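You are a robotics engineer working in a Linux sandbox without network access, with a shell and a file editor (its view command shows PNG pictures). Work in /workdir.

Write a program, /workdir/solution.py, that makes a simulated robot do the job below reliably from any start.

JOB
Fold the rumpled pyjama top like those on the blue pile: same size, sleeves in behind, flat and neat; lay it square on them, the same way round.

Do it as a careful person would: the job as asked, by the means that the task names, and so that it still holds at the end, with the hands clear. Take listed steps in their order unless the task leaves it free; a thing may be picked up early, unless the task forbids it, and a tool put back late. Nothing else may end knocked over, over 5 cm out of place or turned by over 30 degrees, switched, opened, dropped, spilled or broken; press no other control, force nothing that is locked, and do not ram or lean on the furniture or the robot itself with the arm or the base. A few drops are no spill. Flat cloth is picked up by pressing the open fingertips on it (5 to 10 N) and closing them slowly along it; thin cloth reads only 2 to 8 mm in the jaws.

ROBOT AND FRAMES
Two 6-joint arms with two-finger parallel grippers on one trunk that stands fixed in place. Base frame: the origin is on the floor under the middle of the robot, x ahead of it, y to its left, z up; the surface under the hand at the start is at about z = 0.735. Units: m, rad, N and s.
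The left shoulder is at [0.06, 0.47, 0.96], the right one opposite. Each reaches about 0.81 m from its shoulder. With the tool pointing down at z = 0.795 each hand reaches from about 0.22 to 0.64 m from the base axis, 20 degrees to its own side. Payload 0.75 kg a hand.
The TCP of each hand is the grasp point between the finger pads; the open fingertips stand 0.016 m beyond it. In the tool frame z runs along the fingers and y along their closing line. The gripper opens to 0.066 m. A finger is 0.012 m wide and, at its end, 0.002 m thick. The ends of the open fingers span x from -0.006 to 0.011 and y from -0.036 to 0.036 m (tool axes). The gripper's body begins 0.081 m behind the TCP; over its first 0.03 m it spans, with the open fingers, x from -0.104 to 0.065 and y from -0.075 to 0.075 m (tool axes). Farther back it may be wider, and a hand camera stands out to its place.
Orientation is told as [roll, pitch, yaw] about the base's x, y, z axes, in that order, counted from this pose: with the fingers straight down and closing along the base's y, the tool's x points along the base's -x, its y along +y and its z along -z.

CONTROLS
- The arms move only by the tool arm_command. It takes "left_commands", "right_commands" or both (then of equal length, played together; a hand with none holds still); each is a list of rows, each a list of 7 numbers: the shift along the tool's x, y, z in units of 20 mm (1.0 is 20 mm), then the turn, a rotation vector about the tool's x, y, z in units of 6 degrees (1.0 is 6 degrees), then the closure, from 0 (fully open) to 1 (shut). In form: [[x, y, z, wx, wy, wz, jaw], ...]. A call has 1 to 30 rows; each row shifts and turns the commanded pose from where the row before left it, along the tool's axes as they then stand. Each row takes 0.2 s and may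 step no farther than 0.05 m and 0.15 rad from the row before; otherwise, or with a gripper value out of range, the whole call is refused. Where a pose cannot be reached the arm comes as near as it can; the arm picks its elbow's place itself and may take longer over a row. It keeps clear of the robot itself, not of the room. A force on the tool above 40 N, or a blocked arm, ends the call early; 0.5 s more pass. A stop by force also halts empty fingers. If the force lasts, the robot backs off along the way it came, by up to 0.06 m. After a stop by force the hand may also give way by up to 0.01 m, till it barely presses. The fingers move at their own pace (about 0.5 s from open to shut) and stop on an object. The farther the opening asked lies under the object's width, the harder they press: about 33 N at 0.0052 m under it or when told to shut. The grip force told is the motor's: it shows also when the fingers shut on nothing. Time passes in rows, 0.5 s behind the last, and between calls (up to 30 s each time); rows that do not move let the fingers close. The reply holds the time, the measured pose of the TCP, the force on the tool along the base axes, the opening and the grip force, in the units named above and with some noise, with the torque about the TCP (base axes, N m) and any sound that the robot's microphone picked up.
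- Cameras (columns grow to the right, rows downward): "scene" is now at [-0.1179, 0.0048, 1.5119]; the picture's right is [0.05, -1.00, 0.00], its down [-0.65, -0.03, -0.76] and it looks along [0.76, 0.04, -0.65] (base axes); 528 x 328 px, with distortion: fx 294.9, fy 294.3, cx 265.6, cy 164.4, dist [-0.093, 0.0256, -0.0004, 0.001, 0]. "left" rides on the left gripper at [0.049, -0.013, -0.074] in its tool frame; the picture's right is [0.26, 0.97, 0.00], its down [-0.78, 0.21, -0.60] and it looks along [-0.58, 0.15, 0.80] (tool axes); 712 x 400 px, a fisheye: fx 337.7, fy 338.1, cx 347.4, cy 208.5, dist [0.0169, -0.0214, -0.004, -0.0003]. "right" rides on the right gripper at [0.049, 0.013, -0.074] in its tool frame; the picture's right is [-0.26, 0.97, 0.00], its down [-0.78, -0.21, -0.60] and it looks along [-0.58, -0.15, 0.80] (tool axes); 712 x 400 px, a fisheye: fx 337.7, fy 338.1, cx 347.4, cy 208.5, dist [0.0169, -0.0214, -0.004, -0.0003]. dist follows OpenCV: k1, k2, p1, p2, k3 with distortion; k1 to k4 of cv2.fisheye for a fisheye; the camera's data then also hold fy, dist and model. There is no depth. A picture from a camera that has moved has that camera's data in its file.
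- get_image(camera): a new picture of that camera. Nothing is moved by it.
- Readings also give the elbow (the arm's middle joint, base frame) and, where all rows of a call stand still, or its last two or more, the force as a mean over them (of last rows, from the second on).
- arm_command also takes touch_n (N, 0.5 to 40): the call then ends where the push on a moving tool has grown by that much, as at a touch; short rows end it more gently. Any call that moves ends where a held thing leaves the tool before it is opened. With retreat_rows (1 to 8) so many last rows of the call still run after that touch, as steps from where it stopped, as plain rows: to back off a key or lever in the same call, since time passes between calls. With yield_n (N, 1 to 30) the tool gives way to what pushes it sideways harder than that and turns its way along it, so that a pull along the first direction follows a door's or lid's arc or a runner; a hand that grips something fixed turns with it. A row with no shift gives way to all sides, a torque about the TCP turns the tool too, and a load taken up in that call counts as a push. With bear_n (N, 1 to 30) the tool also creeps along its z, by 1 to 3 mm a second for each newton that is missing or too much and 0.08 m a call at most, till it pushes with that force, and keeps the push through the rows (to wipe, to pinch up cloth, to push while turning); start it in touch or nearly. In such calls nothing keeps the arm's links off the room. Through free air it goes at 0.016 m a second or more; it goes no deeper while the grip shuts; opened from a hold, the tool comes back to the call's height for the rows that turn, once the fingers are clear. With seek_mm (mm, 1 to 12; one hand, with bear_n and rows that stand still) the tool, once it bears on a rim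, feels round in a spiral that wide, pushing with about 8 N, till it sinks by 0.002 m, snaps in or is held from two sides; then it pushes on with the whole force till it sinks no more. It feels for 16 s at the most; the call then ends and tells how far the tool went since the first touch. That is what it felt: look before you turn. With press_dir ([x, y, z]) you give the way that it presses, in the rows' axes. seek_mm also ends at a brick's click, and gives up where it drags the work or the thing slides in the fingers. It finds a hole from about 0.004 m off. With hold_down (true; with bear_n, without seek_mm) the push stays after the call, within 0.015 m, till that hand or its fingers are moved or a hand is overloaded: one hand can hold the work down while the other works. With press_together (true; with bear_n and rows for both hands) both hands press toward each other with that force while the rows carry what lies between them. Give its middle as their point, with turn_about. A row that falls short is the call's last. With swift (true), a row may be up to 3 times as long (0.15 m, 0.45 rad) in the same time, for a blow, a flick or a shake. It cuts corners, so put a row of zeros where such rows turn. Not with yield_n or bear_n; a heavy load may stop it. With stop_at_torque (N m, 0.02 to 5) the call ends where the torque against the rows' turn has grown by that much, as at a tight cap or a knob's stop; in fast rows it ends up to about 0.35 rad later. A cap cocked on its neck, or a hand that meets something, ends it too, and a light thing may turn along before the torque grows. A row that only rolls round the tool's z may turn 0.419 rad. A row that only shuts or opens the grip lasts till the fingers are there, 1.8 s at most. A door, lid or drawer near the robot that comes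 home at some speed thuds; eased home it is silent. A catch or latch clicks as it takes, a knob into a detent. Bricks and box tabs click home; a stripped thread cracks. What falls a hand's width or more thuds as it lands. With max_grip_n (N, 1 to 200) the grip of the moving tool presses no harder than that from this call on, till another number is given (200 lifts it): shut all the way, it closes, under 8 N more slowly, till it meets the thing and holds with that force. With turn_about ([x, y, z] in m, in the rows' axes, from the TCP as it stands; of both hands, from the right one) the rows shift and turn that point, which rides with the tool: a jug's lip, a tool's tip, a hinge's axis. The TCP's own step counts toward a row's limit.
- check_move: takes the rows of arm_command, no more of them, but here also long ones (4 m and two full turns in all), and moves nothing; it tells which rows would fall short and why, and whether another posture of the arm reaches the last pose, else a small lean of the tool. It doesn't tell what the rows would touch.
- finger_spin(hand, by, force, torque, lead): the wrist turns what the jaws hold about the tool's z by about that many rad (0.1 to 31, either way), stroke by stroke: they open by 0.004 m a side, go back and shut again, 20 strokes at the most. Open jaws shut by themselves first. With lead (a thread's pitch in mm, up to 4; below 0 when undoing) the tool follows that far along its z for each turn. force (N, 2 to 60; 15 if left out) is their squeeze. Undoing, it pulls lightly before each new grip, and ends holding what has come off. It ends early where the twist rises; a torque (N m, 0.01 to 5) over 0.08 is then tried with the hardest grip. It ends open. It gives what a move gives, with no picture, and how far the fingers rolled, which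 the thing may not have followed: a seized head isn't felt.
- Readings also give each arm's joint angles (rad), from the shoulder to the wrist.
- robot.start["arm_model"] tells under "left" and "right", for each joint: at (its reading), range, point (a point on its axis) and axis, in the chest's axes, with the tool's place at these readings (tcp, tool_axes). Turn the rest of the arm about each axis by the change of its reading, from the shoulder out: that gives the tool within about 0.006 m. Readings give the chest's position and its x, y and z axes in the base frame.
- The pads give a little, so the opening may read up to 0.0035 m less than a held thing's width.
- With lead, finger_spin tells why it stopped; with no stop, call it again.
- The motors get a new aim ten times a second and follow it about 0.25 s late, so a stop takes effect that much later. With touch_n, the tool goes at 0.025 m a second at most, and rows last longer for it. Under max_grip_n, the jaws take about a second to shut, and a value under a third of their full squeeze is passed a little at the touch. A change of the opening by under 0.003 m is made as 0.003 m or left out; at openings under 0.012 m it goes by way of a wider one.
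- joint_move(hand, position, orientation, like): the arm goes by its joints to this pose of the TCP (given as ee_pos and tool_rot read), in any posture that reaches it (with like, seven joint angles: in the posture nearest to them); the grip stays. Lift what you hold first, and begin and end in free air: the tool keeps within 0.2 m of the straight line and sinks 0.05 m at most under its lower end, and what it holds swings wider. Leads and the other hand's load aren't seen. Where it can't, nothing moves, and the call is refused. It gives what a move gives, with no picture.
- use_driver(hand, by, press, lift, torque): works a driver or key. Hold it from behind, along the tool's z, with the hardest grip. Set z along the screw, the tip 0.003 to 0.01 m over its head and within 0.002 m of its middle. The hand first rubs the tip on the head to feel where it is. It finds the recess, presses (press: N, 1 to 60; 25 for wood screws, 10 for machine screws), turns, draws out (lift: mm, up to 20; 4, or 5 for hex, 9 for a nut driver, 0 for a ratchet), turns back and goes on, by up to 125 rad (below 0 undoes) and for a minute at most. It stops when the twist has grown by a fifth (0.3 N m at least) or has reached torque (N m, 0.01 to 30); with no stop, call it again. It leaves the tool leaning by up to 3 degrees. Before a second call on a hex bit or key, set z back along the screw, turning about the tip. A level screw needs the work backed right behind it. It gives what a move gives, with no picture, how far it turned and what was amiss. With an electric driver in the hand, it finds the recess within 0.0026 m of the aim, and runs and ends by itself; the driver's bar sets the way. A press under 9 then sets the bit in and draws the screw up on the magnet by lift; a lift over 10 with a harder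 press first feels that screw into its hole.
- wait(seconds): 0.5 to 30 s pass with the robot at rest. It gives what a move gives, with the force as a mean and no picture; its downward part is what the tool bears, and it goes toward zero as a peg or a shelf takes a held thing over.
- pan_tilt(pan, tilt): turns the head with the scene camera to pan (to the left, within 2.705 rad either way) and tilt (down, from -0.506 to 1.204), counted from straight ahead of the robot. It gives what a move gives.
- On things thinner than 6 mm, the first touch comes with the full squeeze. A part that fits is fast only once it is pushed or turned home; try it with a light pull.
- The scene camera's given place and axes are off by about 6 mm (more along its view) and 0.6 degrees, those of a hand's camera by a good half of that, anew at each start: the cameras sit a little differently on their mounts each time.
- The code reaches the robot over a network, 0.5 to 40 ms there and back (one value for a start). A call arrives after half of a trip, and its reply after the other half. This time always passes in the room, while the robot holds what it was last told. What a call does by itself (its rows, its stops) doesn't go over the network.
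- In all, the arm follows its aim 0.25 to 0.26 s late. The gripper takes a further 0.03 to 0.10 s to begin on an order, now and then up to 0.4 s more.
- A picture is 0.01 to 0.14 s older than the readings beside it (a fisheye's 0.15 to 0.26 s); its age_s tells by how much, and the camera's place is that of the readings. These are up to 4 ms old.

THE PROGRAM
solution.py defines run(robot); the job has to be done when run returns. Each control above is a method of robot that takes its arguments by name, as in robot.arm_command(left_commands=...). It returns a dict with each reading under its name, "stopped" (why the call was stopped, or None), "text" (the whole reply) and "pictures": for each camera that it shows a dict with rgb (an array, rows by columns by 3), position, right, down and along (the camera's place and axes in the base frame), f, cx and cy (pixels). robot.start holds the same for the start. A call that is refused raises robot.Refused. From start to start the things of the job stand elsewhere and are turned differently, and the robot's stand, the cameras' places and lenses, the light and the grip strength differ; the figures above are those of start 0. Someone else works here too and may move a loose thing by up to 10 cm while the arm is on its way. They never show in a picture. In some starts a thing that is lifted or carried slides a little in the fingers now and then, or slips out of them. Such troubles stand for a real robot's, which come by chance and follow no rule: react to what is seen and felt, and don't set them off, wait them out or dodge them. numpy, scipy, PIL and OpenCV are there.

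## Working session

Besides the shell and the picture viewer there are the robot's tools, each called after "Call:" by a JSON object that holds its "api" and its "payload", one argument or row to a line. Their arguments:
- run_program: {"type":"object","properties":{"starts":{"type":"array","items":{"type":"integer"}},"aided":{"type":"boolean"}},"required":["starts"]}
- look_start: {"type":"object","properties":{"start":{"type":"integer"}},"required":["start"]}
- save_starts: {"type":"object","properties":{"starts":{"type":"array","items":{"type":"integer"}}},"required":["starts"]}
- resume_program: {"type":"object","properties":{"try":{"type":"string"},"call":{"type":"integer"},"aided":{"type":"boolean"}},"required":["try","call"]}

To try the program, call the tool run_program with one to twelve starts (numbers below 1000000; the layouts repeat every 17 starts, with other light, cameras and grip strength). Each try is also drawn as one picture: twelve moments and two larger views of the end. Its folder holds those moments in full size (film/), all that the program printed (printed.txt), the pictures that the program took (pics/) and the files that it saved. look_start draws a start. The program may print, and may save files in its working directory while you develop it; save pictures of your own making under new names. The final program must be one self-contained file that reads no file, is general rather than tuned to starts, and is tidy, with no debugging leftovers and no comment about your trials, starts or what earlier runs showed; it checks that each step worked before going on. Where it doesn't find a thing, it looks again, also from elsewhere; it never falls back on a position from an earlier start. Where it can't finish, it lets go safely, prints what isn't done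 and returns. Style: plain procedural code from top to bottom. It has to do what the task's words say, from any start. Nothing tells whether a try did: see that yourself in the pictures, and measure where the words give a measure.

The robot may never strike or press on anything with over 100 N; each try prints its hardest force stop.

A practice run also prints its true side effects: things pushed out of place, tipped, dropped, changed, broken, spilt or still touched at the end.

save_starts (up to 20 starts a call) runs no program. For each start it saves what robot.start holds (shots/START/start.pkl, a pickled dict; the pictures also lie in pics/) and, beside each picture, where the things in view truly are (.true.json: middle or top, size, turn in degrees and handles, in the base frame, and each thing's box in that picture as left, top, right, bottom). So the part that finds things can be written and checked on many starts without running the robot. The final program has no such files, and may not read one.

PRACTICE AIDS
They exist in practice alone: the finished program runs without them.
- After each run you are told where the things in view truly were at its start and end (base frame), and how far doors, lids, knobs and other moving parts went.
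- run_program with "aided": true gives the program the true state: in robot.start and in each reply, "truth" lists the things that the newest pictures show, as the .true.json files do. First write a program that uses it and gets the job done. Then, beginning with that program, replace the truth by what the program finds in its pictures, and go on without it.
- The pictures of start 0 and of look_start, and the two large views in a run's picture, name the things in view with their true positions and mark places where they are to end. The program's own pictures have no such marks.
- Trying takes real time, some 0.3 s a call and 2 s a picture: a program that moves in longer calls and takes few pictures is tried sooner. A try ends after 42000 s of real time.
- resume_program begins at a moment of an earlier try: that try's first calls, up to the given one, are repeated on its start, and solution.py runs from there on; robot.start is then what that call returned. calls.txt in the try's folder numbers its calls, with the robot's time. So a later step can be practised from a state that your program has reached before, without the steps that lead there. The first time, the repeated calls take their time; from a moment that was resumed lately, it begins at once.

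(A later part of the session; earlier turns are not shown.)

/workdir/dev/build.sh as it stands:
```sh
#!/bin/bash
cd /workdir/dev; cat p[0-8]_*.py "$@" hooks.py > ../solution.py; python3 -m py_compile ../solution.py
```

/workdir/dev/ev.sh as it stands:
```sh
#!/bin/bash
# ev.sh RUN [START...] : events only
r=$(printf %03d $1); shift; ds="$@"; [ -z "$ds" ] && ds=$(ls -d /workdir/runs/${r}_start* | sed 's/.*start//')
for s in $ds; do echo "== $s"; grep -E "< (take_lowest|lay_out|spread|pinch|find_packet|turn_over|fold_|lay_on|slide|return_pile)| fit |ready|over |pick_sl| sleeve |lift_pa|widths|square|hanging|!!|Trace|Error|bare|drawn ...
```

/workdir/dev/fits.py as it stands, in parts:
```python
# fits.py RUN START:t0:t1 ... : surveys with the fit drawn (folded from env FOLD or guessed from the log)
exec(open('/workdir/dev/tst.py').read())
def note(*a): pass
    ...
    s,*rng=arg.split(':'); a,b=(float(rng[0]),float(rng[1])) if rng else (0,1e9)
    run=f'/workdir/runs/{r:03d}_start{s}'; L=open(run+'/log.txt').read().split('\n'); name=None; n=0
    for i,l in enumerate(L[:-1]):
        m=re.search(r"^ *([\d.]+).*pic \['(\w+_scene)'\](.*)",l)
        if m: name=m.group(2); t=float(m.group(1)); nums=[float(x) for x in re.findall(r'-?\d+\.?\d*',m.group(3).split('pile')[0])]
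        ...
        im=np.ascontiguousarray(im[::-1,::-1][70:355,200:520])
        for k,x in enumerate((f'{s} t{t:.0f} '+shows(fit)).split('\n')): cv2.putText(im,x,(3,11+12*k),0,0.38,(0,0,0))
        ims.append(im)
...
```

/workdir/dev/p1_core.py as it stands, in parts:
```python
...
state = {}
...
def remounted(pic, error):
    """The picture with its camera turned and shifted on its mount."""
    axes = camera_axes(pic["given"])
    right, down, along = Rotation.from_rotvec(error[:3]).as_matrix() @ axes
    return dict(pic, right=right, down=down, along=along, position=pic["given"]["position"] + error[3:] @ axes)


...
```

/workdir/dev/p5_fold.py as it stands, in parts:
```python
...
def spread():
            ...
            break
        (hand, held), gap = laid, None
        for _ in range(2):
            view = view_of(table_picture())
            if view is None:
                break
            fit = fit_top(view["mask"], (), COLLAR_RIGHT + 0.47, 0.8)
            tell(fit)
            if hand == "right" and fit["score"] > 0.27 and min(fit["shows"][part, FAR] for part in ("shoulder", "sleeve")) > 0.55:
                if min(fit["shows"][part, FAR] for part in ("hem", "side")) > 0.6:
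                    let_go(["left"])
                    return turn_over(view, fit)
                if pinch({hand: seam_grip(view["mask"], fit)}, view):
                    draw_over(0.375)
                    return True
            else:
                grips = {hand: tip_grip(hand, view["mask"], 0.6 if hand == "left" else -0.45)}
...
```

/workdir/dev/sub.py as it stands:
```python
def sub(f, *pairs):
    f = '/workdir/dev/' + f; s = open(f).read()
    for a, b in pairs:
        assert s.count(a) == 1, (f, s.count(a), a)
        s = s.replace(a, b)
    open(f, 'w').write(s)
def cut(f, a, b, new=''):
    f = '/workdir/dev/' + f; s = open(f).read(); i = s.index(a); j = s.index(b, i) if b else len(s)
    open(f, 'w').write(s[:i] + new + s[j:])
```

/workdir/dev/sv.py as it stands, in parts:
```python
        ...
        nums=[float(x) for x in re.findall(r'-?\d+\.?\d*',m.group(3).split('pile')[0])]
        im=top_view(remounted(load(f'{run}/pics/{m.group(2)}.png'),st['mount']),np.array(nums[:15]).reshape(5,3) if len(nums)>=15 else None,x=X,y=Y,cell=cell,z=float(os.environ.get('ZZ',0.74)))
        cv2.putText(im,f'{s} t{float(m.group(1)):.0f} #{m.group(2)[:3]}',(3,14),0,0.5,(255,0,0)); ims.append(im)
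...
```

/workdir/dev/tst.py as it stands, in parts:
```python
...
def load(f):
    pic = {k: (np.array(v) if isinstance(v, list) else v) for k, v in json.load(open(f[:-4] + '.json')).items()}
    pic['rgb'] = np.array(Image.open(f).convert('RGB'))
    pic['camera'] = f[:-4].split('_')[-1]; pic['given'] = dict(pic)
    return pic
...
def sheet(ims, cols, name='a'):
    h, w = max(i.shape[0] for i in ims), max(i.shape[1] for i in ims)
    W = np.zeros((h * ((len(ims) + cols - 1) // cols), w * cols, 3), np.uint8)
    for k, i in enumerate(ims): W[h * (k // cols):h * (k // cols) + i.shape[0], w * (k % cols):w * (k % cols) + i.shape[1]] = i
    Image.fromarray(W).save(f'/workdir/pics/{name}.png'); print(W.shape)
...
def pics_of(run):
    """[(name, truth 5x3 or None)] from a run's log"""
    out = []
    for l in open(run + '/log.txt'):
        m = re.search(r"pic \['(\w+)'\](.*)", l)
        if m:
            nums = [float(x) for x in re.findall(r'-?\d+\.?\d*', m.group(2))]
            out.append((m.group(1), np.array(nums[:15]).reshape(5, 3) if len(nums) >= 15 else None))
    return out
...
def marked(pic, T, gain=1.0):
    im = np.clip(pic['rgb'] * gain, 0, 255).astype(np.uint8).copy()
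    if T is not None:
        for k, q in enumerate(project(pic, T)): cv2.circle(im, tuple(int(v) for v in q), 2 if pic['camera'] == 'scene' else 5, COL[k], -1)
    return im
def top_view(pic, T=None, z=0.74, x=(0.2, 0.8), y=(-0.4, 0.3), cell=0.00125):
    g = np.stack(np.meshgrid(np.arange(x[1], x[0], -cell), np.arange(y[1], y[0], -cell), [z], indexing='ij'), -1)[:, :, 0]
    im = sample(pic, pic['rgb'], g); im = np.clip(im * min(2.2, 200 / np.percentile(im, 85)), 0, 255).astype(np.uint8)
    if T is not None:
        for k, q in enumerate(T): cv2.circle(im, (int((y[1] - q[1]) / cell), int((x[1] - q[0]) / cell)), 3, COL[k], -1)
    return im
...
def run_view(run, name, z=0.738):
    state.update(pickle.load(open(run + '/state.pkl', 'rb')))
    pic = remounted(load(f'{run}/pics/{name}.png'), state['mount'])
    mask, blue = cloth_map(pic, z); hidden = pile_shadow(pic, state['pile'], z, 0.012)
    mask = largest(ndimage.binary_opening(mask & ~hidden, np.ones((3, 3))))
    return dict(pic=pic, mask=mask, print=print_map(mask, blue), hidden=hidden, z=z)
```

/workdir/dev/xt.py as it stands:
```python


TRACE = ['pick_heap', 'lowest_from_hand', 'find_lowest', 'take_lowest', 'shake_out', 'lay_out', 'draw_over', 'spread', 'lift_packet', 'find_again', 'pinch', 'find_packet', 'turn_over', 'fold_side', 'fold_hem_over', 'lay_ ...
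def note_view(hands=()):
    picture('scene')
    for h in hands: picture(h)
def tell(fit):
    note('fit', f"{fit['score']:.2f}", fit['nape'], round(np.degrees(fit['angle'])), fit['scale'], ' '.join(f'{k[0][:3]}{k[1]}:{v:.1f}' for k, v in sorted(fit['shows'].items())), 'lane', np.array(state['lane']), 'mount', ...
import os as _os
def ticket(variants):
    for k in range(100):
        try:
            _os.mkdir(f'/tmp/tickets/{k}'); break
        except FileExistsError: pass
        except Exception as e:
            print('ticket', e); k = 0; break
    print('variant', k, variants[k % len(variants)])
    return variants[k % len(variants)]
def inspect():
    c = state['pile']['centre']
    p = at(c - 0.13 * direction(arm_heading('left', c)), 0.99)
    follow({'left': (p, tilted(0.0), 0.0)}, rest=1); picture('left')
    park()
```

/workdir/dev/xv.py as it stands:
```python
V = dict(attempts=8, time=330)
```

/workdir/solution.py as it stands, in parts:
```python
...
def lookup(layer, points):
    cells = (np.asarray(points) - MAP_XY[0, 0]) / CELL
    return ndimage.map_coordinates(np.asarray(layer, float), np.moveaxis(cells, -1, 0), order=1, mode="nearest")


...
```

View /workdir/pics/a.png

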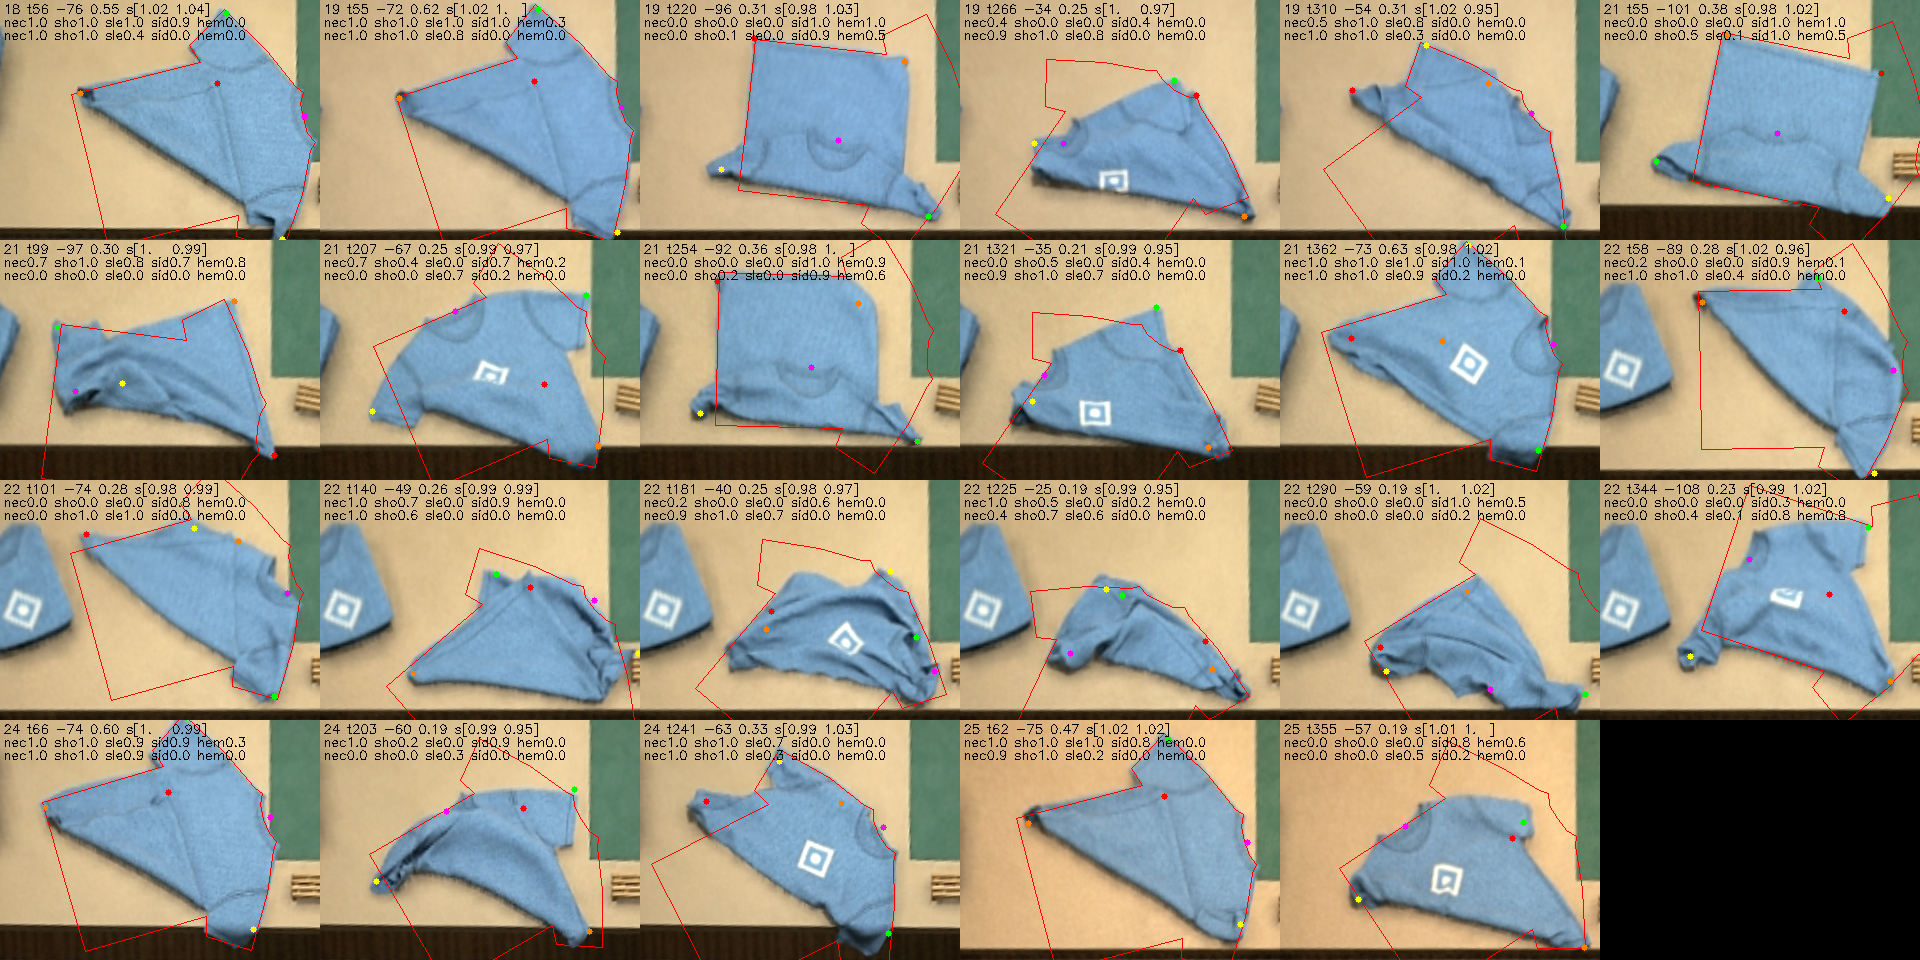

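```bash
cd /workdir/dev; cat > /tmp/e.py <<'EOF'
from sub import *
sub('p5_fold.py', ('fit["score"] > 0.27', 'fit["score"] > 0.35'))
EOF
PYTHONPATH=. python3 /tmp/e.py; ./build.sh xt.py xv.py; python3 -m pyflakes ../solution.py 2>&1 | head; python3 sim3.py 2>&1 | tail -20
```

```text
python3.13: No module named pyflakes
== 0.25 -0.25
side True                  t 21.6 elbow=0.530r@17.5 q5=0.525l@10.4 q4=0.872r@10.4 q6=0.974l@7.7 low=0.046r@10.4 wall=0.587l@17.5 q2=2.194l@17.5
Traceback (most recent call last):
  File "/workdir/dev/sim3.py", line 30, in <module>
    r = fold_hem_over(view, fit); park(); R.report(f'hem {r}')
  File "/workdir/dev/p5_fold.py", line 182, in fold_hem_over
    packet = cloth_map(dict(view["pic"], rgb=picture("scene")["rgb"]), TABLE_Z + 0.012)[0] & (np.linalg.norm(MAP_XY - nape, axis=-1) < 0.26)
             ~~~~~~~~~^^^^^^^^^^^^^^^^^^^^^^^^^^^^^^^^^^^^^^^^^^^^^^^^^^^^^^^^^^^^^^^^^
  File "/workdir/dev/p2_table.py", line 25, in cloth_map
    blue = sample(pic, blueness(pic), points)
                       ~~~~~~~~^^^^^
  File "/workdir/dev/p1_core.py", line 352, in blueness
    red, green, _ = hues(pic)
                    ~~~~^^^^^
  File "/workdir/dev/p1_core.py", line 338, in hues
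    rgb = cv2.GaussianBlur(pic["rgb"].astype(np.float32), (0, 0), 0.7 if pic["camera"] == "scene" else 1.3) + 4
                                                                         ~~~^^^^^^^^^^
KeyError: 'camera'
```

```bash
cd /workdir/dev; cat > undef.py <<'EOF'
import ast, builtins, sys, symtable
src = open(sys.argv[1] if len(sys.argv) > 1 else '/workdir/solution.py').read()
top = symtable.symtable(src, 'x', 'exec'); G = {s.get_name() for s in top.get_symbols() if s.is_assigned() or s.is_imported() or s.is_namespace()}
used = set()
def walk(t):
    for s in t.get_symbols():
        if s.is_referenced() and (s.is_global() or t is top):
            used.add(s.get_name())
            if s.get_name() not in G and not hasattr(builtins, s.get_name()): print('undefined', s.get_name(), 'in', t.get_name())
        if t is not top and s.is_local() and not s.is_referenced() and s.get_name() != '_' and not any(c.lookup(s.get_name()).is_free() for c in t.get_children() if s.get_name() in c.get_identifiers()): print('unused local', s.get_name(), 'in', t.get_name())
    for c in t.get_children(): walk(c)
walk(top); print('unused', sorted(G - used - {'run'}))
EOF
python3 undef.py
```

```text
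unused local .0 in genexpr
unused local first in play
unused local rest in follow
unused local mark in follow
unused local .0 in genexpr
unused local .0 in genexpr
unused local height in rise
unused local closures in set_jaws
unused local .0 in genexpr
unused local count in cloth_map
unused local .0 in genexpr
unused local .0 in genexpr
unused local along in way_out
unused local across in way_out
unused local angle in outline_of
unused local folded in rough_fits
unused local shown in fit_top
unused local .0 in genexpr
unused local x in abreast
unused local y in abreast
unused local z in abreast
unused local gap in abreast
unused local tilt in abreast
unused local height in press_and_close
unused local .0 in genexpr
unused local .0 in genexpr
unused local .0 in genexpr
unused local pose in wipe_off
unused local step in wipe_off
unused local turn in hang_between
unused local way in hold
unused local height in hold
unused local pitch in hold
unused local .0 in genexpr
unused local .0 in genexpr
unused local .0 in genexpr
unused local share in over
unused local rise in over
unused local height in over
unused local lean in over
unused local hem_middle in fold_hem_over
unused local offset in fold_hem_over
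unused local way in lift_packet
unused local .0 in genexpr
unused local attempt in lay_on_pile
unused local .0 in genexpr
unused local .0 in genexpr
unused local attempt in run
unused local .0 in genexpr
unused local .0 in genexpr
unused local .0 in genexpr
unused local __init__ in _Spy
unused local __getattr__ in _Spy
unused local os in call
unused local .0 in genexpr
unused ['rays', 'ticket']
```

Call:
{"api": "run_program", "payload": {
  "starts": [36,38,39,41,43,46],
  "aided": true
}}

```text
start 36: the program ran to its end; ended at 349 s after 230 calls; force stops 0; side effects: none; picture: runs/039_start36/film.png
truly, at the start (base frame, m): rumpled pyjama top middle [0.485, 0.059, 0.757], its own corners (two of the hem, then the upper outer ends) [[0.438, 0.03, 0.738], [0.488, 0.065, 0.737], [0.525, 0.002, 0.736], [0.427, 0.168, 0.737]], the middle of its top edge [0.526, 0.1, 0.737], 22% lying open; slatted drainer middle [0.32, -0.355, 0.744], turned 0.0 degrees; pink soap middle [0.32, -0.47, 0.747], turned 0.0 degrees
truly, at the end (base frame, m): rumpled pyjama top middle [0.432, -0.016, 0.772], its own corners (two of the hem, then the upper outer ends) [[0.351, 0.016, 0.737], [0.429, -0.057, 0.736], [0.492, 0.038, 0.736], [0.424, 0.008, 0.773]], the middle of its top edge [0.426, 0.01, 0.788], 19% lying open; pink soap middle [0.32, -0.47, 0.747], turned 0.0 degrees; soap dish middle [0.32, -0.595, 0.75], turned 0.0 degrees; slatted drainer middle [0.32, -0.355, 0.744], turned 0.0 degrees; folded pyjama top middle [0.451, 0.435, 0.766], turned -120.0 degrees; soap lid middle [0.32, -0.72, 0.759], turned 0.0 degrees; folded pyjama top middle [0.459, 0.438, 0.745], turned -123.0 degrees
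Not done: the top does not lie neatly folded on the pile.

start 38: the program ran to its end; ended at 383 s after 255 calls; force stops 0; side effects: none; picture: runs/039_start38/film.png
truly, at the start (base frame, m): rumpled pyjama top middle [0.501, 0.026, 0.757], its own corners (two of the hem, then the upper outer ends) [[0.445, 0.025, 0.738], [0.507, 0.03, 0.737], [0.506, -0.044, 0.736], [0.506, 0.149, 0.737]], the middle of its top edge [0.557, 0.04, 0.737], 22% lying open; folded pyjama top middle [0.461, 0.38, 0.766], turned -104.0 degrees; folded pyjama top middle [0.471, 0.38, 0.745], turned -107.0 degrees; slatted drainer middle [0.37, -0.305, 0.744], turned 0.0 degrees
truly, at the end (base frame, m): rumpled pyjama top middle [0.41, 0.0, 0.749], its own corners (two of the hem, then the upper outer ends) [[0.282, 0.045, 0.648], [0.354, -0.006, 0.745], [0.471, 0.022, 0.741], [0.274, 0.094, 0.71]], the middle of its top edge [0.515, 0.031, 0.737], 27% lying open; soap dish middle [0.37, -0.545, 0.75], turned 0.0 degrees; pink soap middle [0.37, -0.42, 0.747], turned 0.0 degrees; soap lid middle [0.37, -0.67, 0.759], turned 0.0 degrees; slatted drainer middle [0.37, -0.305, 0.744], turned 0.0 degrees; folded pyjama top middle [0.461, 0.38, 0.766], turned -104.0 degrees; folded pyjama top middle [0.471, 0.38, 0.745], turned -107.0 degrees
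Not done: the top does not lie neatly folded on the pile.

start 39: the program ran to its end; ended at 478 s after 276 calls; force stops 0; side effects: none; picture: runs/039_start39/film.png
truly, at the start (base frame, m): rumpled pyjama top middle [0.477, 0.055, 0.757], its own corners (two of the hem, then the upper outer ends) [[0.44, 0.014, 0.738], [0.478, 0.062, 0.737], [0.531, 0.012, 0.736], [0.39, 0.143, 0.737]], the middle of its top edge [0.505, 0.106, 0.737], 22% lying open; folded pyjama top middle [0.475, 0.272, 0.766], turned -67.0 degrees; folded pyjama top middle [0.482, 0.28, 0.745], turned -70.0 degrees; slatted drainer middle [0.32, -0.355, 0.744], turned 0.0 degrees; pink soap middle [0.32, -0.47, 0.747], turned 0.0 degrees
truly, at the end (base frame, m): rumpled pyjama top middle [0.391, -0.075, 0.741], its own corners (two of the hem, then the upper outer ends) [[0.311, 0.148, 0.751], [0.499, 0.151, 0.737], [0.462, -0.179, 0.736], [0.423, -0.168, 0.741]], the middle of its top edge [0.385, -0.27, 0.737], 70% lying open; pink soap middle [0.32, -0.47, 0.747], turned 0.0 degrees; soap dish middle [0.32, -0.595, 0.75], turned 0.0 degrees; slatted drainer middle [0.32, -0.355, 0.744], turned 0.0 degrees; soap lid middle [0.32, -0.72, 0.759], turned 0.0 degrees; folded pyjama top middle [0.469, 0.283, 0.766], turned -67.0 degrees; folded pyjama top middle [0.478, 0.288, 0.745], turned -70.0 degrees
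Not done: the top does not lie neatly folded on the pile.

start 41: the program ran to its end; ended at 406 s after 254 calls; force stops 0; side effects: none; picture: runs/039_start41/film.png
truly, at the start (base frame, m): rumpled pyjama top middle [0.516, 0.121, 0.757], its own corners (two of the hem, then the upper outer ends) [[0.462, 0.107, 0.738], [0.521, 0.126, 0.737], [0.537, 0.054, 0.736], [0.494, 0.242, 0.737]], the middle of its top edge [0.567, 0.147, 0.737], 22% lying open; folded pyjama top middle [0.552, 0.409, 0.766], turned -83.0 degrees; folded pyjama top middle [0.564, 0.418, 0.745], turned -86.0 degrees; slatted drainer middle [0.37, -0.305, 0.744], turned 0.0 degrees
truly, at the end (base frame, m): rumpled pyjama top middle [0.463, 0.015, 0.763], its own corners (two of the hem, then the upper outer ends) [[0.468, -0.016, 0.736], [0.46, -0.076, 0.741], [0.394, 0.083, 0.736], [0.486, 0.023, 0.763]], the middle of its top edge [0.535, 0.061, 0.736], 24% lying open; soap dish middle [0.37, -0.545, 0.75], turned 0.0 degrees; pink soap middle [0.37, -0.42, 0.747], turned 0.0 degrees; soap lid middle [0.37, -0.67, 0.759], turned 0.0 degrees; slatted drainer middle [0.37, -0.305, 0.744], turned 0.0 degrees; folded pyjama top middle [0.552, 0.409, 0.766], turned -83.0 degrees; folded pyjama top middle [0.564, 0.418, 0.745], turned -86.0 degrees
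Not done: the top does not lie neatly folded on the pile.

start 43: the program ran to its end; ended at 366 s after 230 calls; force stops 0; side effects: none; picture: runs/039_start43/film.png
truly, at the start (base frame, m): rumpled pyjama top middle [0.492, -0.029, 0.757], its own corners (two of the hem, then the upper outer ends) [[0.437, -0.039, 0.738], [0.498, -0.025, 0.737], [0.509, -0.097, 0.736], [0.478, 0.093, 0.737]], the middle of its top edge [0.545, -0.006, 0.737], 22% lying open; slatted drainer middle [0.32, -0.355, 0.744], turned 0.0 degrees; pink soap middle [0.32, -0.47, 0.747], turned 0.0 degrees; folded pyjama top middle [0.515, 0.432, 0.766], turned -103.0 degrees
truly, at the end (base frame, m): rumpled pyjama top middle [0.344, -0.003, 0.743], its own corners (two of the hem, then the upper outer ends) [[0.364, 0.005, 0.753], [0.435, 0.033, 0.777], [0.368, -0.019, 0.736], [0.241, -0.097, 0.636]], the middle of its top edge [0.24, 0.1, 0.71], 29% lying open; pink soap middle [0.32, -0.47, 0.747], turned 0.0 degrees; soap dish middle [0.32, -0.595, 0.75], turned 0.0 degrees; slatted drainer middle [0.32, -0.355, 0.744], turned 0.0 degrees; soap lid middle [0.32, -0.72, 0.759], turned 0.0 degrees; folded pyjama top middle [0.515, 0.432, 0.766], turned -103.0 degrees; folded pyjama top middle [0.525, 0.431, 0.745], turned -105.0 degrees
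Not done: the top does not lie neatly folded on the pile.

start 46: the program ran to its end; ended at 366 s after 228 calls; force stops 0; side effects: none; picture: runs/039_start46/film.png
truly, at the start (base frame, m): rumpled pyjama top middle [0.452, -0.024, 0.757], its own corners (two of the hem, then the upper outer ends) [[0.404, -0.053, 0.738], [0.455, -0.018, 0.737], [0.492, -0.082, 0.736], [0.395, 0.085, 0.736]], the middle of its top edge [0.493, 0.016, 0.737], 22% lying open; slatted drainer middle [0.32, -0.355, 0.744], turned 0.0 degrees; folded pyjama top middle [0.489, 0.314, 0.766], turned -116.0 degrees; folded pyjama top middle [0.497, 0.318, 0.745], turned -119.0 degrees; pink soap middle [0.32, -0.47, 0.747], turned 0.0 degrees
truly, at the end (base frame, m): rumpled pyjama top middle [0.429, -0.066, 0.753], its own corners (two of the hem, then the upper outer ends) [[0.459, -0.115, 0.77], [0.462, 0.124, 0.752], [0.474, -0.068, 0.736], [0.464, -0.252, 0.736]], the middle of its top edge [0.411, -0.202, 0.748], 24% lying open; pink soap middle [0.32, -0.47, 0.747], turned 0.0 degrees; soap dish middle [0.32, -0.595, 0.75], turned 0.0 degrees; slatted drainer middle [0.32, -0.355, 0.744], turned 0.0 degrees; soap lid middle [0.32, -0.72, 0.759], turned 0.0 degrees; folded pyjama top middle [0.489, 0.314, 0.766], turned -116.0 degrees; folded pyjama top middle [0.497, 0.318, 0.745], turned -119.0 degrees
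Not done: the top does not lie neatly folded on the pile.
```

```bash
cd /workdir/dev; sed -i '/unused local/d' undef.py; W=130 ./ev.sh 39 | sed -E 's/([0-9]\.[0-9]{3})[0-9]+/\1/g; s/\|([0-9]* (hanging|fit))/\n  \1/g' | cut -c1-200
```

```text
== 36
25 tl=0.257|39 tl=0.401
  45 hanging 0.334 0.703|54 lay_out=(right, [0.19 0.214])
  54 fit 0.32 [0.363 -0.151] -47 [1.005 0.997] hem-1:0.0 hem1:0.0 nec-1:0.7 sho-1:0.5 sid-1:0.0 sid1:0.2 sle-1:0.0
  71 hanging 0.379 0.976|81 lay_out=(left, [0.19 -0.213])
  81 fit 0.19 [0.369 -0.239] -90 [0.999 0.975] hem-1:0.6 hem1:0.0 nec-1:0.0 nec1:0.0 sho-1:0.7 sho1:0.0 sid-1:0.9 sid1:0.0 sle-1:0.0
  92 hanging 0.355 0.719|102 lay_out=(right, [0.19 0.179])|108 spread=F|133 tl=0.308|149 tl=0.396
  154 hanging 0.293 0.220|163 lay_out=(right, [0.19 0.213])
  163 fit 0.20 [0.169 -0.222] -94 [0.999 0.982] hem-1:0.0 hem1:0.4 nec-1:0.0 nec1:0.0 sho-1:0.0 sho1:0.3 sid-1:0.0 sle-1:0.0 sle1:0.
  175 hanging 0.350 0.468|184 lay_out=(right, [0.19 0.194])
  184 fit 0.19 [0.368 -0.229] -90 [1. 1.002] hem-1:0.4 hem1:0.0 nec-1:0.0 nec1:0.0 sho-1:0.5 sho1:0.0 sid1:0.0 sle-1:0.1 sle1:0.0
  195 hanging 0.323 0.282|204 lay_out=(right, [0.19 0.202])
  204 fit 0.20 [0.18 -0.234] -91 [0.998 1.032] hem-1:0.0 hem1:0.6 nec-1:0.0 nec1:0.0 sho-1:0.0 sho1:0.7 sid-1:0.0 sid1:0.9 sle-1:0.0
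  215 hanging 0.318 0.299|225 lay_out=(right, [0.19 0.199])
  225 fit 0.20 [0.367 -0.218] -90 [0.999 0.983] hem-1:0.5 hem1:0.0 nec-1:0.0 nec1:0.0 sho-1:0.5 sho1:0.0 sid1:0.0 sle-1:0.1 sle1:0.0
  236 hanging 0.324 0.342|245 lay_out=(right, [0.19 0.199])
  245 fit 0.21 [0.368 -0.211] -90 [0.998 0.972] hem-1:0.5 hem1:0.0 nec-1:0.0 nec1:0.0 sho-1:0.5 sho1:0.0 sid1:0.0 sle-1:0.1 sle1:0.0|260 spread=F|285 tl=0.255|299 tl=0.319|314 tl=0.310|330 tl=0.299|34
== 38
29 tl=0.238|45 tl=0.444
  51 hanging 0.300 0.685|61 lay_out=(right, [0.194 0.287])|68 spread=F|92 tl=0.284|108 tl=0.376
  113 hanging 0.340 0.120|123 lay_out=(right, [0.194 0.257])|131 spread=F|156 tl=0.322|172 tl=0.370
  178 hanging 0.288 0.069|188 lay_out=(right, [0.194 0.254])
  188 fit 0.20 [0.4 -0.17] -92 [0.995 0.983] hem-1:0.6 hem1:0.0 nec-1:0.9 nec1:0.0 sho-1:0.3 sho1:0.0 sid-1:0.8 sid1:0.0 sle-1:0.0 s
  200 hanging 0.391 0.503|210 lay_out=(right, [0.194 0.269])|217 spread=F|263 tl=0.321|280 tl=0.428
  285 hanging 0.388 0.772|295 lay_out=(right, [0.192 0.286])|302 spread=F|340 tl=0.184|356 tl=0.460
  362 hanging 0.384 0.835|372 lay_out=(right, [0.192 0.289])|379 spread=F|382 return_pile=T|
== 39
25 tl=0.256|39 tl=0.433
  45 hanging 0.368 0.596|54 lay_out=(right, [0.19 0.238])
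  54 fit 0.42 [0.385 -0.154] -49 [0.998 1.037] hem-1:0.0 hem1:0.0 sid-1:0.0 sid1:0.5 sle-1:0.0|73 draw_over=None
  76 fit 0.66 [0.391 -0.273] -90 [1.015 0.977] hem-1:0.1 nec-1:0.1 sid1:0.4|96 draw_over=None
  100 fit 0.67 [0.388 -0.248] -88 [1.019 0.989] hem1:0.5 nec-1:0.9 sho-1:0.8 sle1:0.0|140 tl=0.195|155 tl=0.325|173 tl=0.420
  179 hanging 0.158 0.0|188 lay_out=(right, [0.19 0.235])
  188 fit 0.21 [0.371 -0.152] -91 [0.992 0.947] hem-1:0.4 hem1:0.0 nec-1:0.5 nec1:0.0 sho1:0.0 sid-1:0.9 sid1:0.0 sle-1:0.1 sle1:0.0
  200 hanging 0.297 0.996|209 lay_out=(left, [0.19 -0.202])
  209 fit 0.25 [0.344 -0.277] -90 [0.999 1.002] hem-1:0.2 nec-1:0.0 nec1:0.0 sho-1:0.0 sho1:0.0 sid-1:0.0 sle-1:0.0 sle1:0.0
  221 hanging 0.374 0.778|232 lay_out=(right, [0.19 0.218])|238 spread=F|283 tl=0.246|296 tl=0.393
  302 hanging 0.367 0.845|311 lay_out=(right, [0.19 0.222])
  311 fit 0.23 [0.391 -0.245] -92 [0.997 0.976] hem-1:0.3 hem1:0.0 nec-1:0.0 nec1:0.0 sho1:0.0 sid1:0.0 sle-1:0.1 sle1:0.0
  323 hanging 0.325 0.955|333 lay_out=(left, [0.19 -0.232])
  333 fit 0.25 [0.409 -0.264] -88 [1.002 0.99 ] hem-1:0.7 hem1:0.6 nec-1:0.0 nec1:0.0 sho-1:0.8 sho1:0.0 sid-1:0.9 sid1:0.0 sle-1:0.
  344 hanging 0.377 0.773|354 lay_out=(right, [0.19 0.236])
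  354 fit 0.39 [0.378 -0.153] -46 [1.014 0.961] hem-1:0.0 hem1:0.0 sho-1:0.6 sid-1:0.0 sid1:0.5 sle-1:0.0|373 draw_over=None
  376 fit 0.67 [0.379 -0.273] -99 [1.014 1.011] hem1:0.9 nec-1:0.2 sid-1:0.4|397 draw_over=None
  400 fit 0.68 [0.391 -0.24 ] -89 [1.019 1. ] hem-1:0.8 hem1:0.2 nec1:0.7 sle1:0.6|420 draw_over=None
  424 fit 0.75 [0.381 -0.266] -95 [0.999 1.004] sid-1:0.5|445 draw_over=None
  449 fit 0.84 [0.406 -0.249] -83 [1.019 0.976] hem1:0.8 sle1:0.8|473 draw_over=None
  477 fit 0.81 [0.387 -0.258] -87 [1.019 0.993] hem1:0.9 sle1:0.1|477 return_pile=T|
== 41
26 tl=0.227|42 tl=0.442
  48 hanging 0.319 0.702|58 lay_out=(right, [0.202 0.283])
  58 fit 0.21 [0.469 -0.213] -83 [0.998 1.027] hem-1:0.1 hem1:0.0 nec-1:0.0 nec1:0.0 sho1:0.0 sid-1:0.9 sid1:0.0 sle-1:0.2 sle1:0.0
  69 hanging 0.399 0.400|79 lay_out=(right, [0.202 0.276])|86 spread=F|136 tl=0.244|151 tl=0.333|172 tl=0.411
  177 hanging 0.358 0.325|187 lay_out=(right, [0.194 0.273])
  187 fit 0.21 [0.403 -0.197] -91 [0.998 0.952] hem-1:0.0 hem1:0.0 nec-1:0.6 nec1:0.0 sho1:0.0 sid1:0.0 sle-1:0.1 sle1:0.0
  199 hanging 0.379 0.515|209 lay_out=(right, [0.194 0.276])|216 spread=F|258 tl=0.144|274 tl=0.383
  280 hanging 0.279 0.139|290 lay_out=(right, [0.19 0.261])
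  290 fit 0.18 [0.391 -0.182] -93 [0.998 1.038] hem-1:0.5 hem1:0.0 nec-1:0.9 nec1:0.0 sho-1:0.1 sho1:0.0 sid-1:0.8 sid1:0.0 sle-1:0.
  302 hanging 0.414 0.576|312 lay_out=(right, [0.19 0.274])|318 spread=F|361 tl=0.354|376 tl=0.412
  382 hanging 0.244 0.0|392 lay_out=(right, [0.192 0.276])
  392 fit 0.12 [0.406 -0.089] -90 [1. 0.979] hem-1:0.3 hem1:0.0 nec-1:0.0 nec1:0.0 sho-1:0.0 sho1:0.0 sid-1:0.6 sid1:0.0 sle-1:0.0 s|394 pinch=F
  394 fit 0.12 [0.404 -0.105] -90 [1. 0.972] hem-1:0.3 hem1:0.0 nec-1:0.0 nec1:0.0 sho-1:0.0 sho1:0.0 sid-1:0.6 sid1:0.0 sle-1:0.0 s|396 pinch=F|403 spread=F|406 return_pile=T|
== 43
26 tl=0.267|40 tl=0.425
  47 hanging 0.359 0.731|56 lay_out=(right, [0.19 0.218])
  56 fit 0.36 [0.386 -0.156] -44 [1.016 1.036] hem-1:0.0 hem1:0.0 sho-1:0.5 sid-1:0.0 sid1:0.3 sle-1:0.1|81 draw_over=None
  84 fit 0.63 [0.348 -0.295] -91 [0.981 0.981] hem-1:0.5 nec-1:0.5 sle1:0.1|120 tl=0.467|135 tl=0.416
  141 hanging 0.341 0.767|150 lay_out=(right, [0.19 0.212])
  150 fit 0.36 [0.401 -0.134] -38 [1.017 0.988] hem-1:0.0 hem1:0.0 sho-1:0.8 sid-1:0.0 sid1:0.2 sle-1:0.0|170 draw_over=None
  173 fit 0.62 [0.35 -0.293] -99 [0.991 1.009] hem1:0.9 sid-1:0.3 sle1:0.9|194 draw_over=None
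  198 fit 0.77 [0.353 -0.263] -91 [0.987 1.006] sho1:0.8 sid1:0.9 sle1:0.1|231 tl=None|239 spread=F|267 tl=0.126|283 tl=0.216|297 tl=0.423
  303 hanging 0.351 0.486|312 lay_out=(right, [0.19 0.217])
  312 fit 0.22 [0.296 -0.252] -107 [0.997 0.991] hem-1:0.6 hem1:0.0 nec1:0.0 sho-1:0.5 sho1:0.0 sid1:0.0 sle-1:0.0 sle1:0.0
  323 hanging 0.321 0.967|334 lay_out=(left, [0.19 -0.248])
  334 fit 0.33 [0.375 -0.281] -88 [1.001 0.951] hem-1:0.9 hem1:0.7 nec-1:0.0 nec1:0.0 sho-1:0.9 sho1:0.0 sid1:0.0 sle-1:0.0 sle1:0.0
  345 hanging 0.408 0.773|355 lay_out=(right, [0.19 0.207])|362 spread=F|366 return_pile=T|
== 46
25 tl=0.277|39 tl=0.429
  45 hanging 0.350 0.681|54 lay_out=(right, [0.19 0.234])
  54 fit 0.38 [0.394 -0.132] -45 [1.006 1.037] hem-1:0.0 hem1:0.0 sho-1:0.5 sid-1:0.0 sid1:0.4 sle-1:0.1|75 draw_over=None
  78 fit 0.70 [0.334 -0.267] -106 [0.987 0.982] sho-1:0.8 sid-1:0.5 sle1:0.9|99 draw_over=None
  103 fit 0.83 [0.373 -0.256] -90 [1.015 0.992] sle1:0.1|137 tl=0.309|153 tl=0.407
  159 hanging 0.212 0.0|168 lay_out=(right, [0.19 0.215])
  168 fit 0.17 [0.345 -0.211] -96 [0.996 0.967] hem-1:0.3 hem1:0.0 nec-1:0.3 nec1:0.0 sho-1:0.7 sho1:0.0 sid1:0.0 sle-1:0.0 sle1:0.0
  181 hanging 0.290 0.969|191 lay_out=(left, [0.19 -0.186])|198 spread=F|222 tl=0.452|248 tl=0.394
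  254 hanging 0.343 0.818|263 lay_out=(right, [0.19 0.208])
  263 fit 0.21 [0.349 -0.243] -98 [1.002 1.016] hem-1:0.5 hem1:0.0 nec-1:0.6 nec1:0.0 sho1:0.0 sid-1:0.8 sid1:0.0 sle-1:0.0 sle1:0.0
  274 hanging 0.350 0.771|283 lay_out=(right, [0.19 0.213])
  283 fit 0.28 [0.349 -0.109] -37 [1.006 1.031] hem-1:0.0 hem1:0.0 sho-1:0.3 sid-1:0.0 sid1:0.0 sle-1:0.0 sle1:0.8
  295 hanging 0.267 0.583|305 lay_out=(right, [0.19 0.155])
  305 fit 0.21 [0.152 -0.224] -92 [1. 0.965] hem-1:0.0 hem1:0.1 nec-1:0.0 nec1:0.0 sho-1:0.0 sho1:0.9 sid-1:0.0 sid1:0.8 sle-1:0.0 s
  317 hanging 0.280 0.611|327 lay_out=(right, [0.19 0.179])
  327 fit 0.17 [0.361 -0.11 ] -16 [0.99 0.988] hem-1:0.0 hem1:0.0 nec-1:0.2 sho-1:0.6 sho1:0.8 sid-1:0.0 sid1:0.0 sle-1:0.0 sle1:0.7
  339 hanging 0.206 0.327|349 lay_out=(right, [0.19 0.144])
  349 fit 0.16 [0.593 -0.175] -28 [0.99 0.999] hem-1:0.2 nec-1:0.0 nec1:0.0 sho-1:0.0 sho1:0.0 sid-1:0.5 sid1:0.1 sle-1:0.0 sle1:0.0|363 spread=F|366 return_pile=T|
```

```bash
cd /workdir/dev; cat > hl.py <<'EOF'
# hl.py RUN START... : each two-handed hang (scene crop) above the lay that followed
exec(open('/workdir/dev/tst.py').read())
ims=[]; r=int(sys.argv[1])
for arg in sys.argv[2:]:
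    s,*rng=arg.split(':'); a,b=(float(rng[0]),float(rng[1])) if rng else (0,1e9)
    run=f'/workdir/runs/{r:03d}_start{s}'; st=pickle.load(open(run+'/state.pkl','rb')); L=open(run+'/log.txt').read().split('\n'); top=None
    for i,l in enumerate(L[:-1]):
        m=re.search(r"^ *([\d.]+).*pic \['(\w+_scene)'\](.*)",l)
        if not m: continue
        t=float(m.group(1)); nums=[float(x) for x in re.findall(r'-?\d+\.?\d*',m.group(3).split('pile')[0])]; T=np.array(nums[:15]).reshape(5,3) if len(nums)>=15 else None
        p=remounted(load(f'{run}/pics/{m.group(2)}.png'),st['mount'])
        if ' hanging ' in L[i+1] and a<=t<=b:
            top=marked(p,T,min(2.2,205/np.percentile(p['rgb'],85)))[10:170,140:460].copy()
            cv2.putText(top,f'{s} t{t:.0f} '+L[i+1].split()[-1][:4],(3,12),0,0.42,(255,0,0))
        elif top is not None:
            ims.append(np.vstack([top,marked(p,T,min(2.2,205/np.percentile(p['rgb'],85)))[140:300,140:460]])); top=None
sheet(ims,int(os.environ.get('COLS',6)))
EOF
python3 hl.py 39 36 38 39
```

```text
(1280, 1920, 3)
```

View /workdir/pics/a.png

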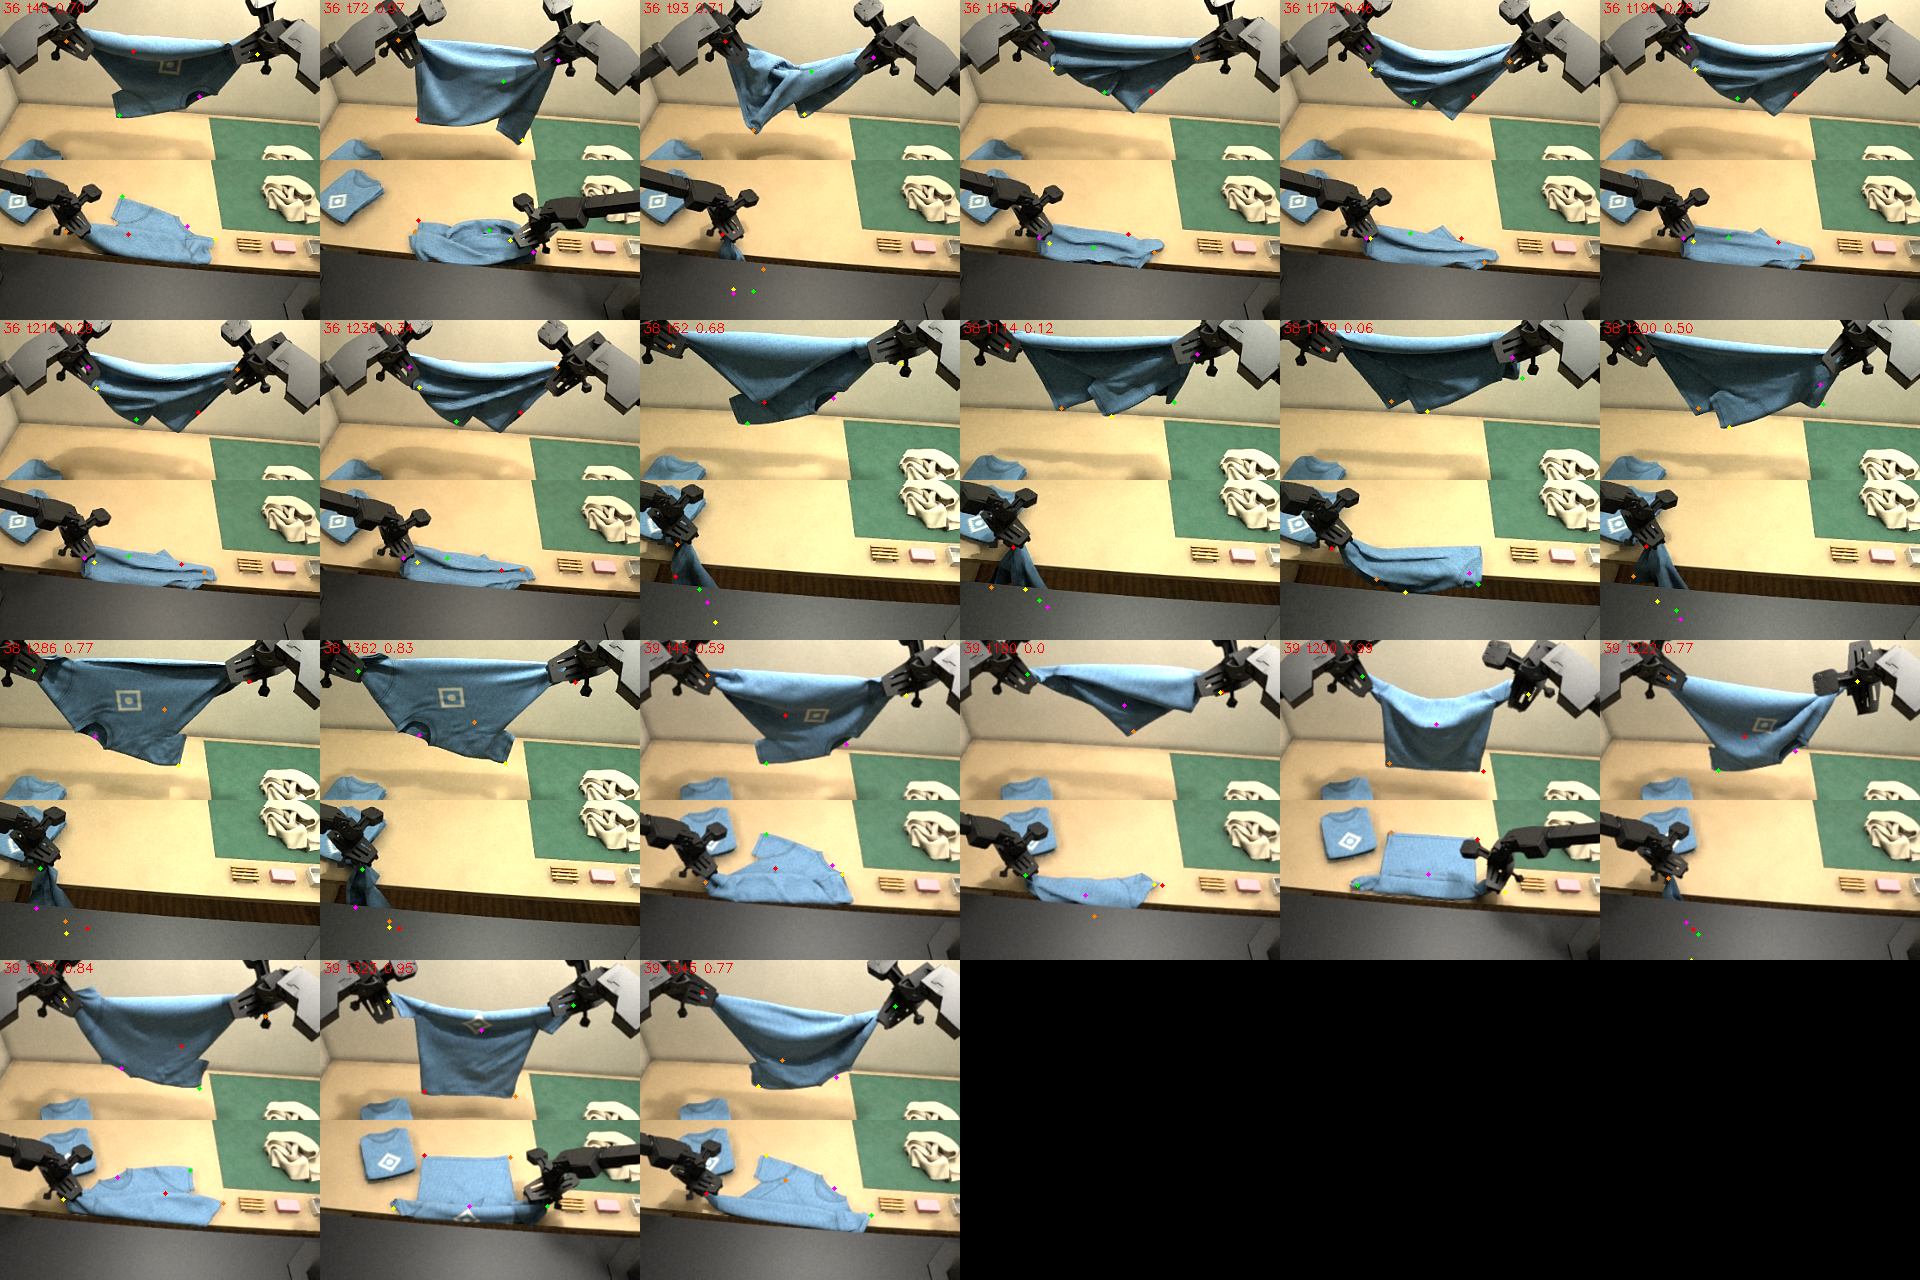

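```bash
cd /workdir/dev; python3 hl.py 39 41 43 46; cp ../pics/a.png ../pics/b.png; cat fits.py; cat > tv.py <<'EOF'
# tv.py RUN START[:t0:t1]... : hang of each turn above the survey that followed
exec(open('/workdir/dev/tst.py').read())
ims=[]; r=int(sys.argv[1])
for arg in sys.argv[2:]:
    s,*rng=arg.split(':'); a,b=(float(rng[0]),float(rng[1])) if rng else (0,1e9)
    run=f'/workdir/runs/{r:03d}_start{s}'; st=pickle.load(open(run+'/state.pkl','rb')); L=open(run+'/log.txt').read().split('\n'); top=None
    for i,l in enumerate(L[:-1]):
        if '< draw_over' in l and a<=t<=b:
            top=last[10:170,150:450].copy(); cv2.putText(top,f'{s} t{t:.0f}',(3,12),0,0.42,(255,0,0))
        m=re.search(r"^ *([\d.]+).*pic \['(\w+_scene)'\](.*)",l)
        if not m: continue
        t=float(m.group(1)); nums=[float(x) for x in re.findall(r'-?\d+\.?\d*',m.group(3).split('pile')[0])]; T=np.array(nums[:15]).reshape(5,3) if len(nums)>=15 else None
        p=remounted(load(f'{run}/pics/{m.group(2)}.png'),st['mount']); last=marked(p,T,min(2.2,205/np.percentile(p['rgb'],85)))
        if top is not None:
            e=st['edge']-0.25
            ims.append(np.vstack([top,top_view(p,T,x=(0.21+e,0.66+e),y=(-0.36+e,0.24+e),cell=0.002)[:225,:300]])); top=None
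sheet(ims,int(os.environ.get('COLS',6)))
EOF
python3 tv.py 39 39 43 46
```

```text
(1280, 1920, 3)
# fits.py RUN START:t0:t1 ... : surveys with the fit drawn (folded from env FOLD or guessed from the log)
exec(open('/workdir/dev/tst.py').read())
def note(*a): pass
ims=[]; r=int(sys.argv[1])
for arg in sys.argv[2:]:
    s,*rng=arg.split(':'); a,b=(float(rng[0]),float(rng[1])) if rng else (0,1e9)
    run=f'/workdir/runs/{r:03d}_start{s}'; L=open(run+'/log.txt').read().split('\n'); name=None; n=0
    for i,l in enumerate(L[:-1]):
        m=re.search(r"^ *([\d.]+).*pic \['(\w+_scene)'\](.*)",l)
        if m: name=m.group(2); t=float(m.group(1)); nums=[float(x) for x in re.findall(r'-?\d+\.?\d*',m.group(3).split('pile')[0])]
        m=re.search(r"^ *[\d.]+ +\d+ pile .*array\(\[(.*)\]\).*float64\((.*)\)",l)
        if m: pile=dict(centre=np.array([float(x) for x in m.group(1).split(',')]),angle=float(m.group(2)))
        if '< spread' in l: n=0
        if '< turn_over' in l and 'True' in l[-8:]: n=1
        if not re.search(r'^ *[\d.]+ +\d+ fit ',l) or not a<=t<=b: continue
        folded=(-1,1) if 'widths' in L[i+1] else (-1,) if n else ()
        state.update(pickle.load(open(run+'/state.pkl','rb'))); state.update(pile=pile,stacked=False)
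        pic=remounted(load(f'{run}/pics/{name}.png'),state['mount']); z=0.738
        mask,blue=cloth_map(pic,z); mask=largest(ndimage.binary_opening(mask&~pile_shadow(pic,pile,z,0.012),np.ones((3,3))))
        fit=fit_top(mask,folded,-np.pi/2+0.3*(not n))
        im=map_image(pic); P,_,_=outline_samples(folded)
        for q in cellxy(on_top(fit,fit.get('points',P))): im[q[1],q[0]]=(255,0,0)
        if len(nums)>=15:
            for k,q in enumerate(np.array(nums[:15]).reshape(5,3)): cv2.circle(im,tuple(int(v) for v in cellxy(q[:2])),2,COL[k],-1)
        im=np.ascontiguousarray(im[::-1,::-1][70:355,200:520])
        for k,x in enumerate((f'{s} t{t:.0f} '+shows(fit)).split('\n')): cv2.putText(im,x,(3,11+12*k),0,0.38,(0,0,0))
        ims.append(im)
sheet(ims,int(os.environ.get('COLS',5)))
(770, 1800, 3)
```

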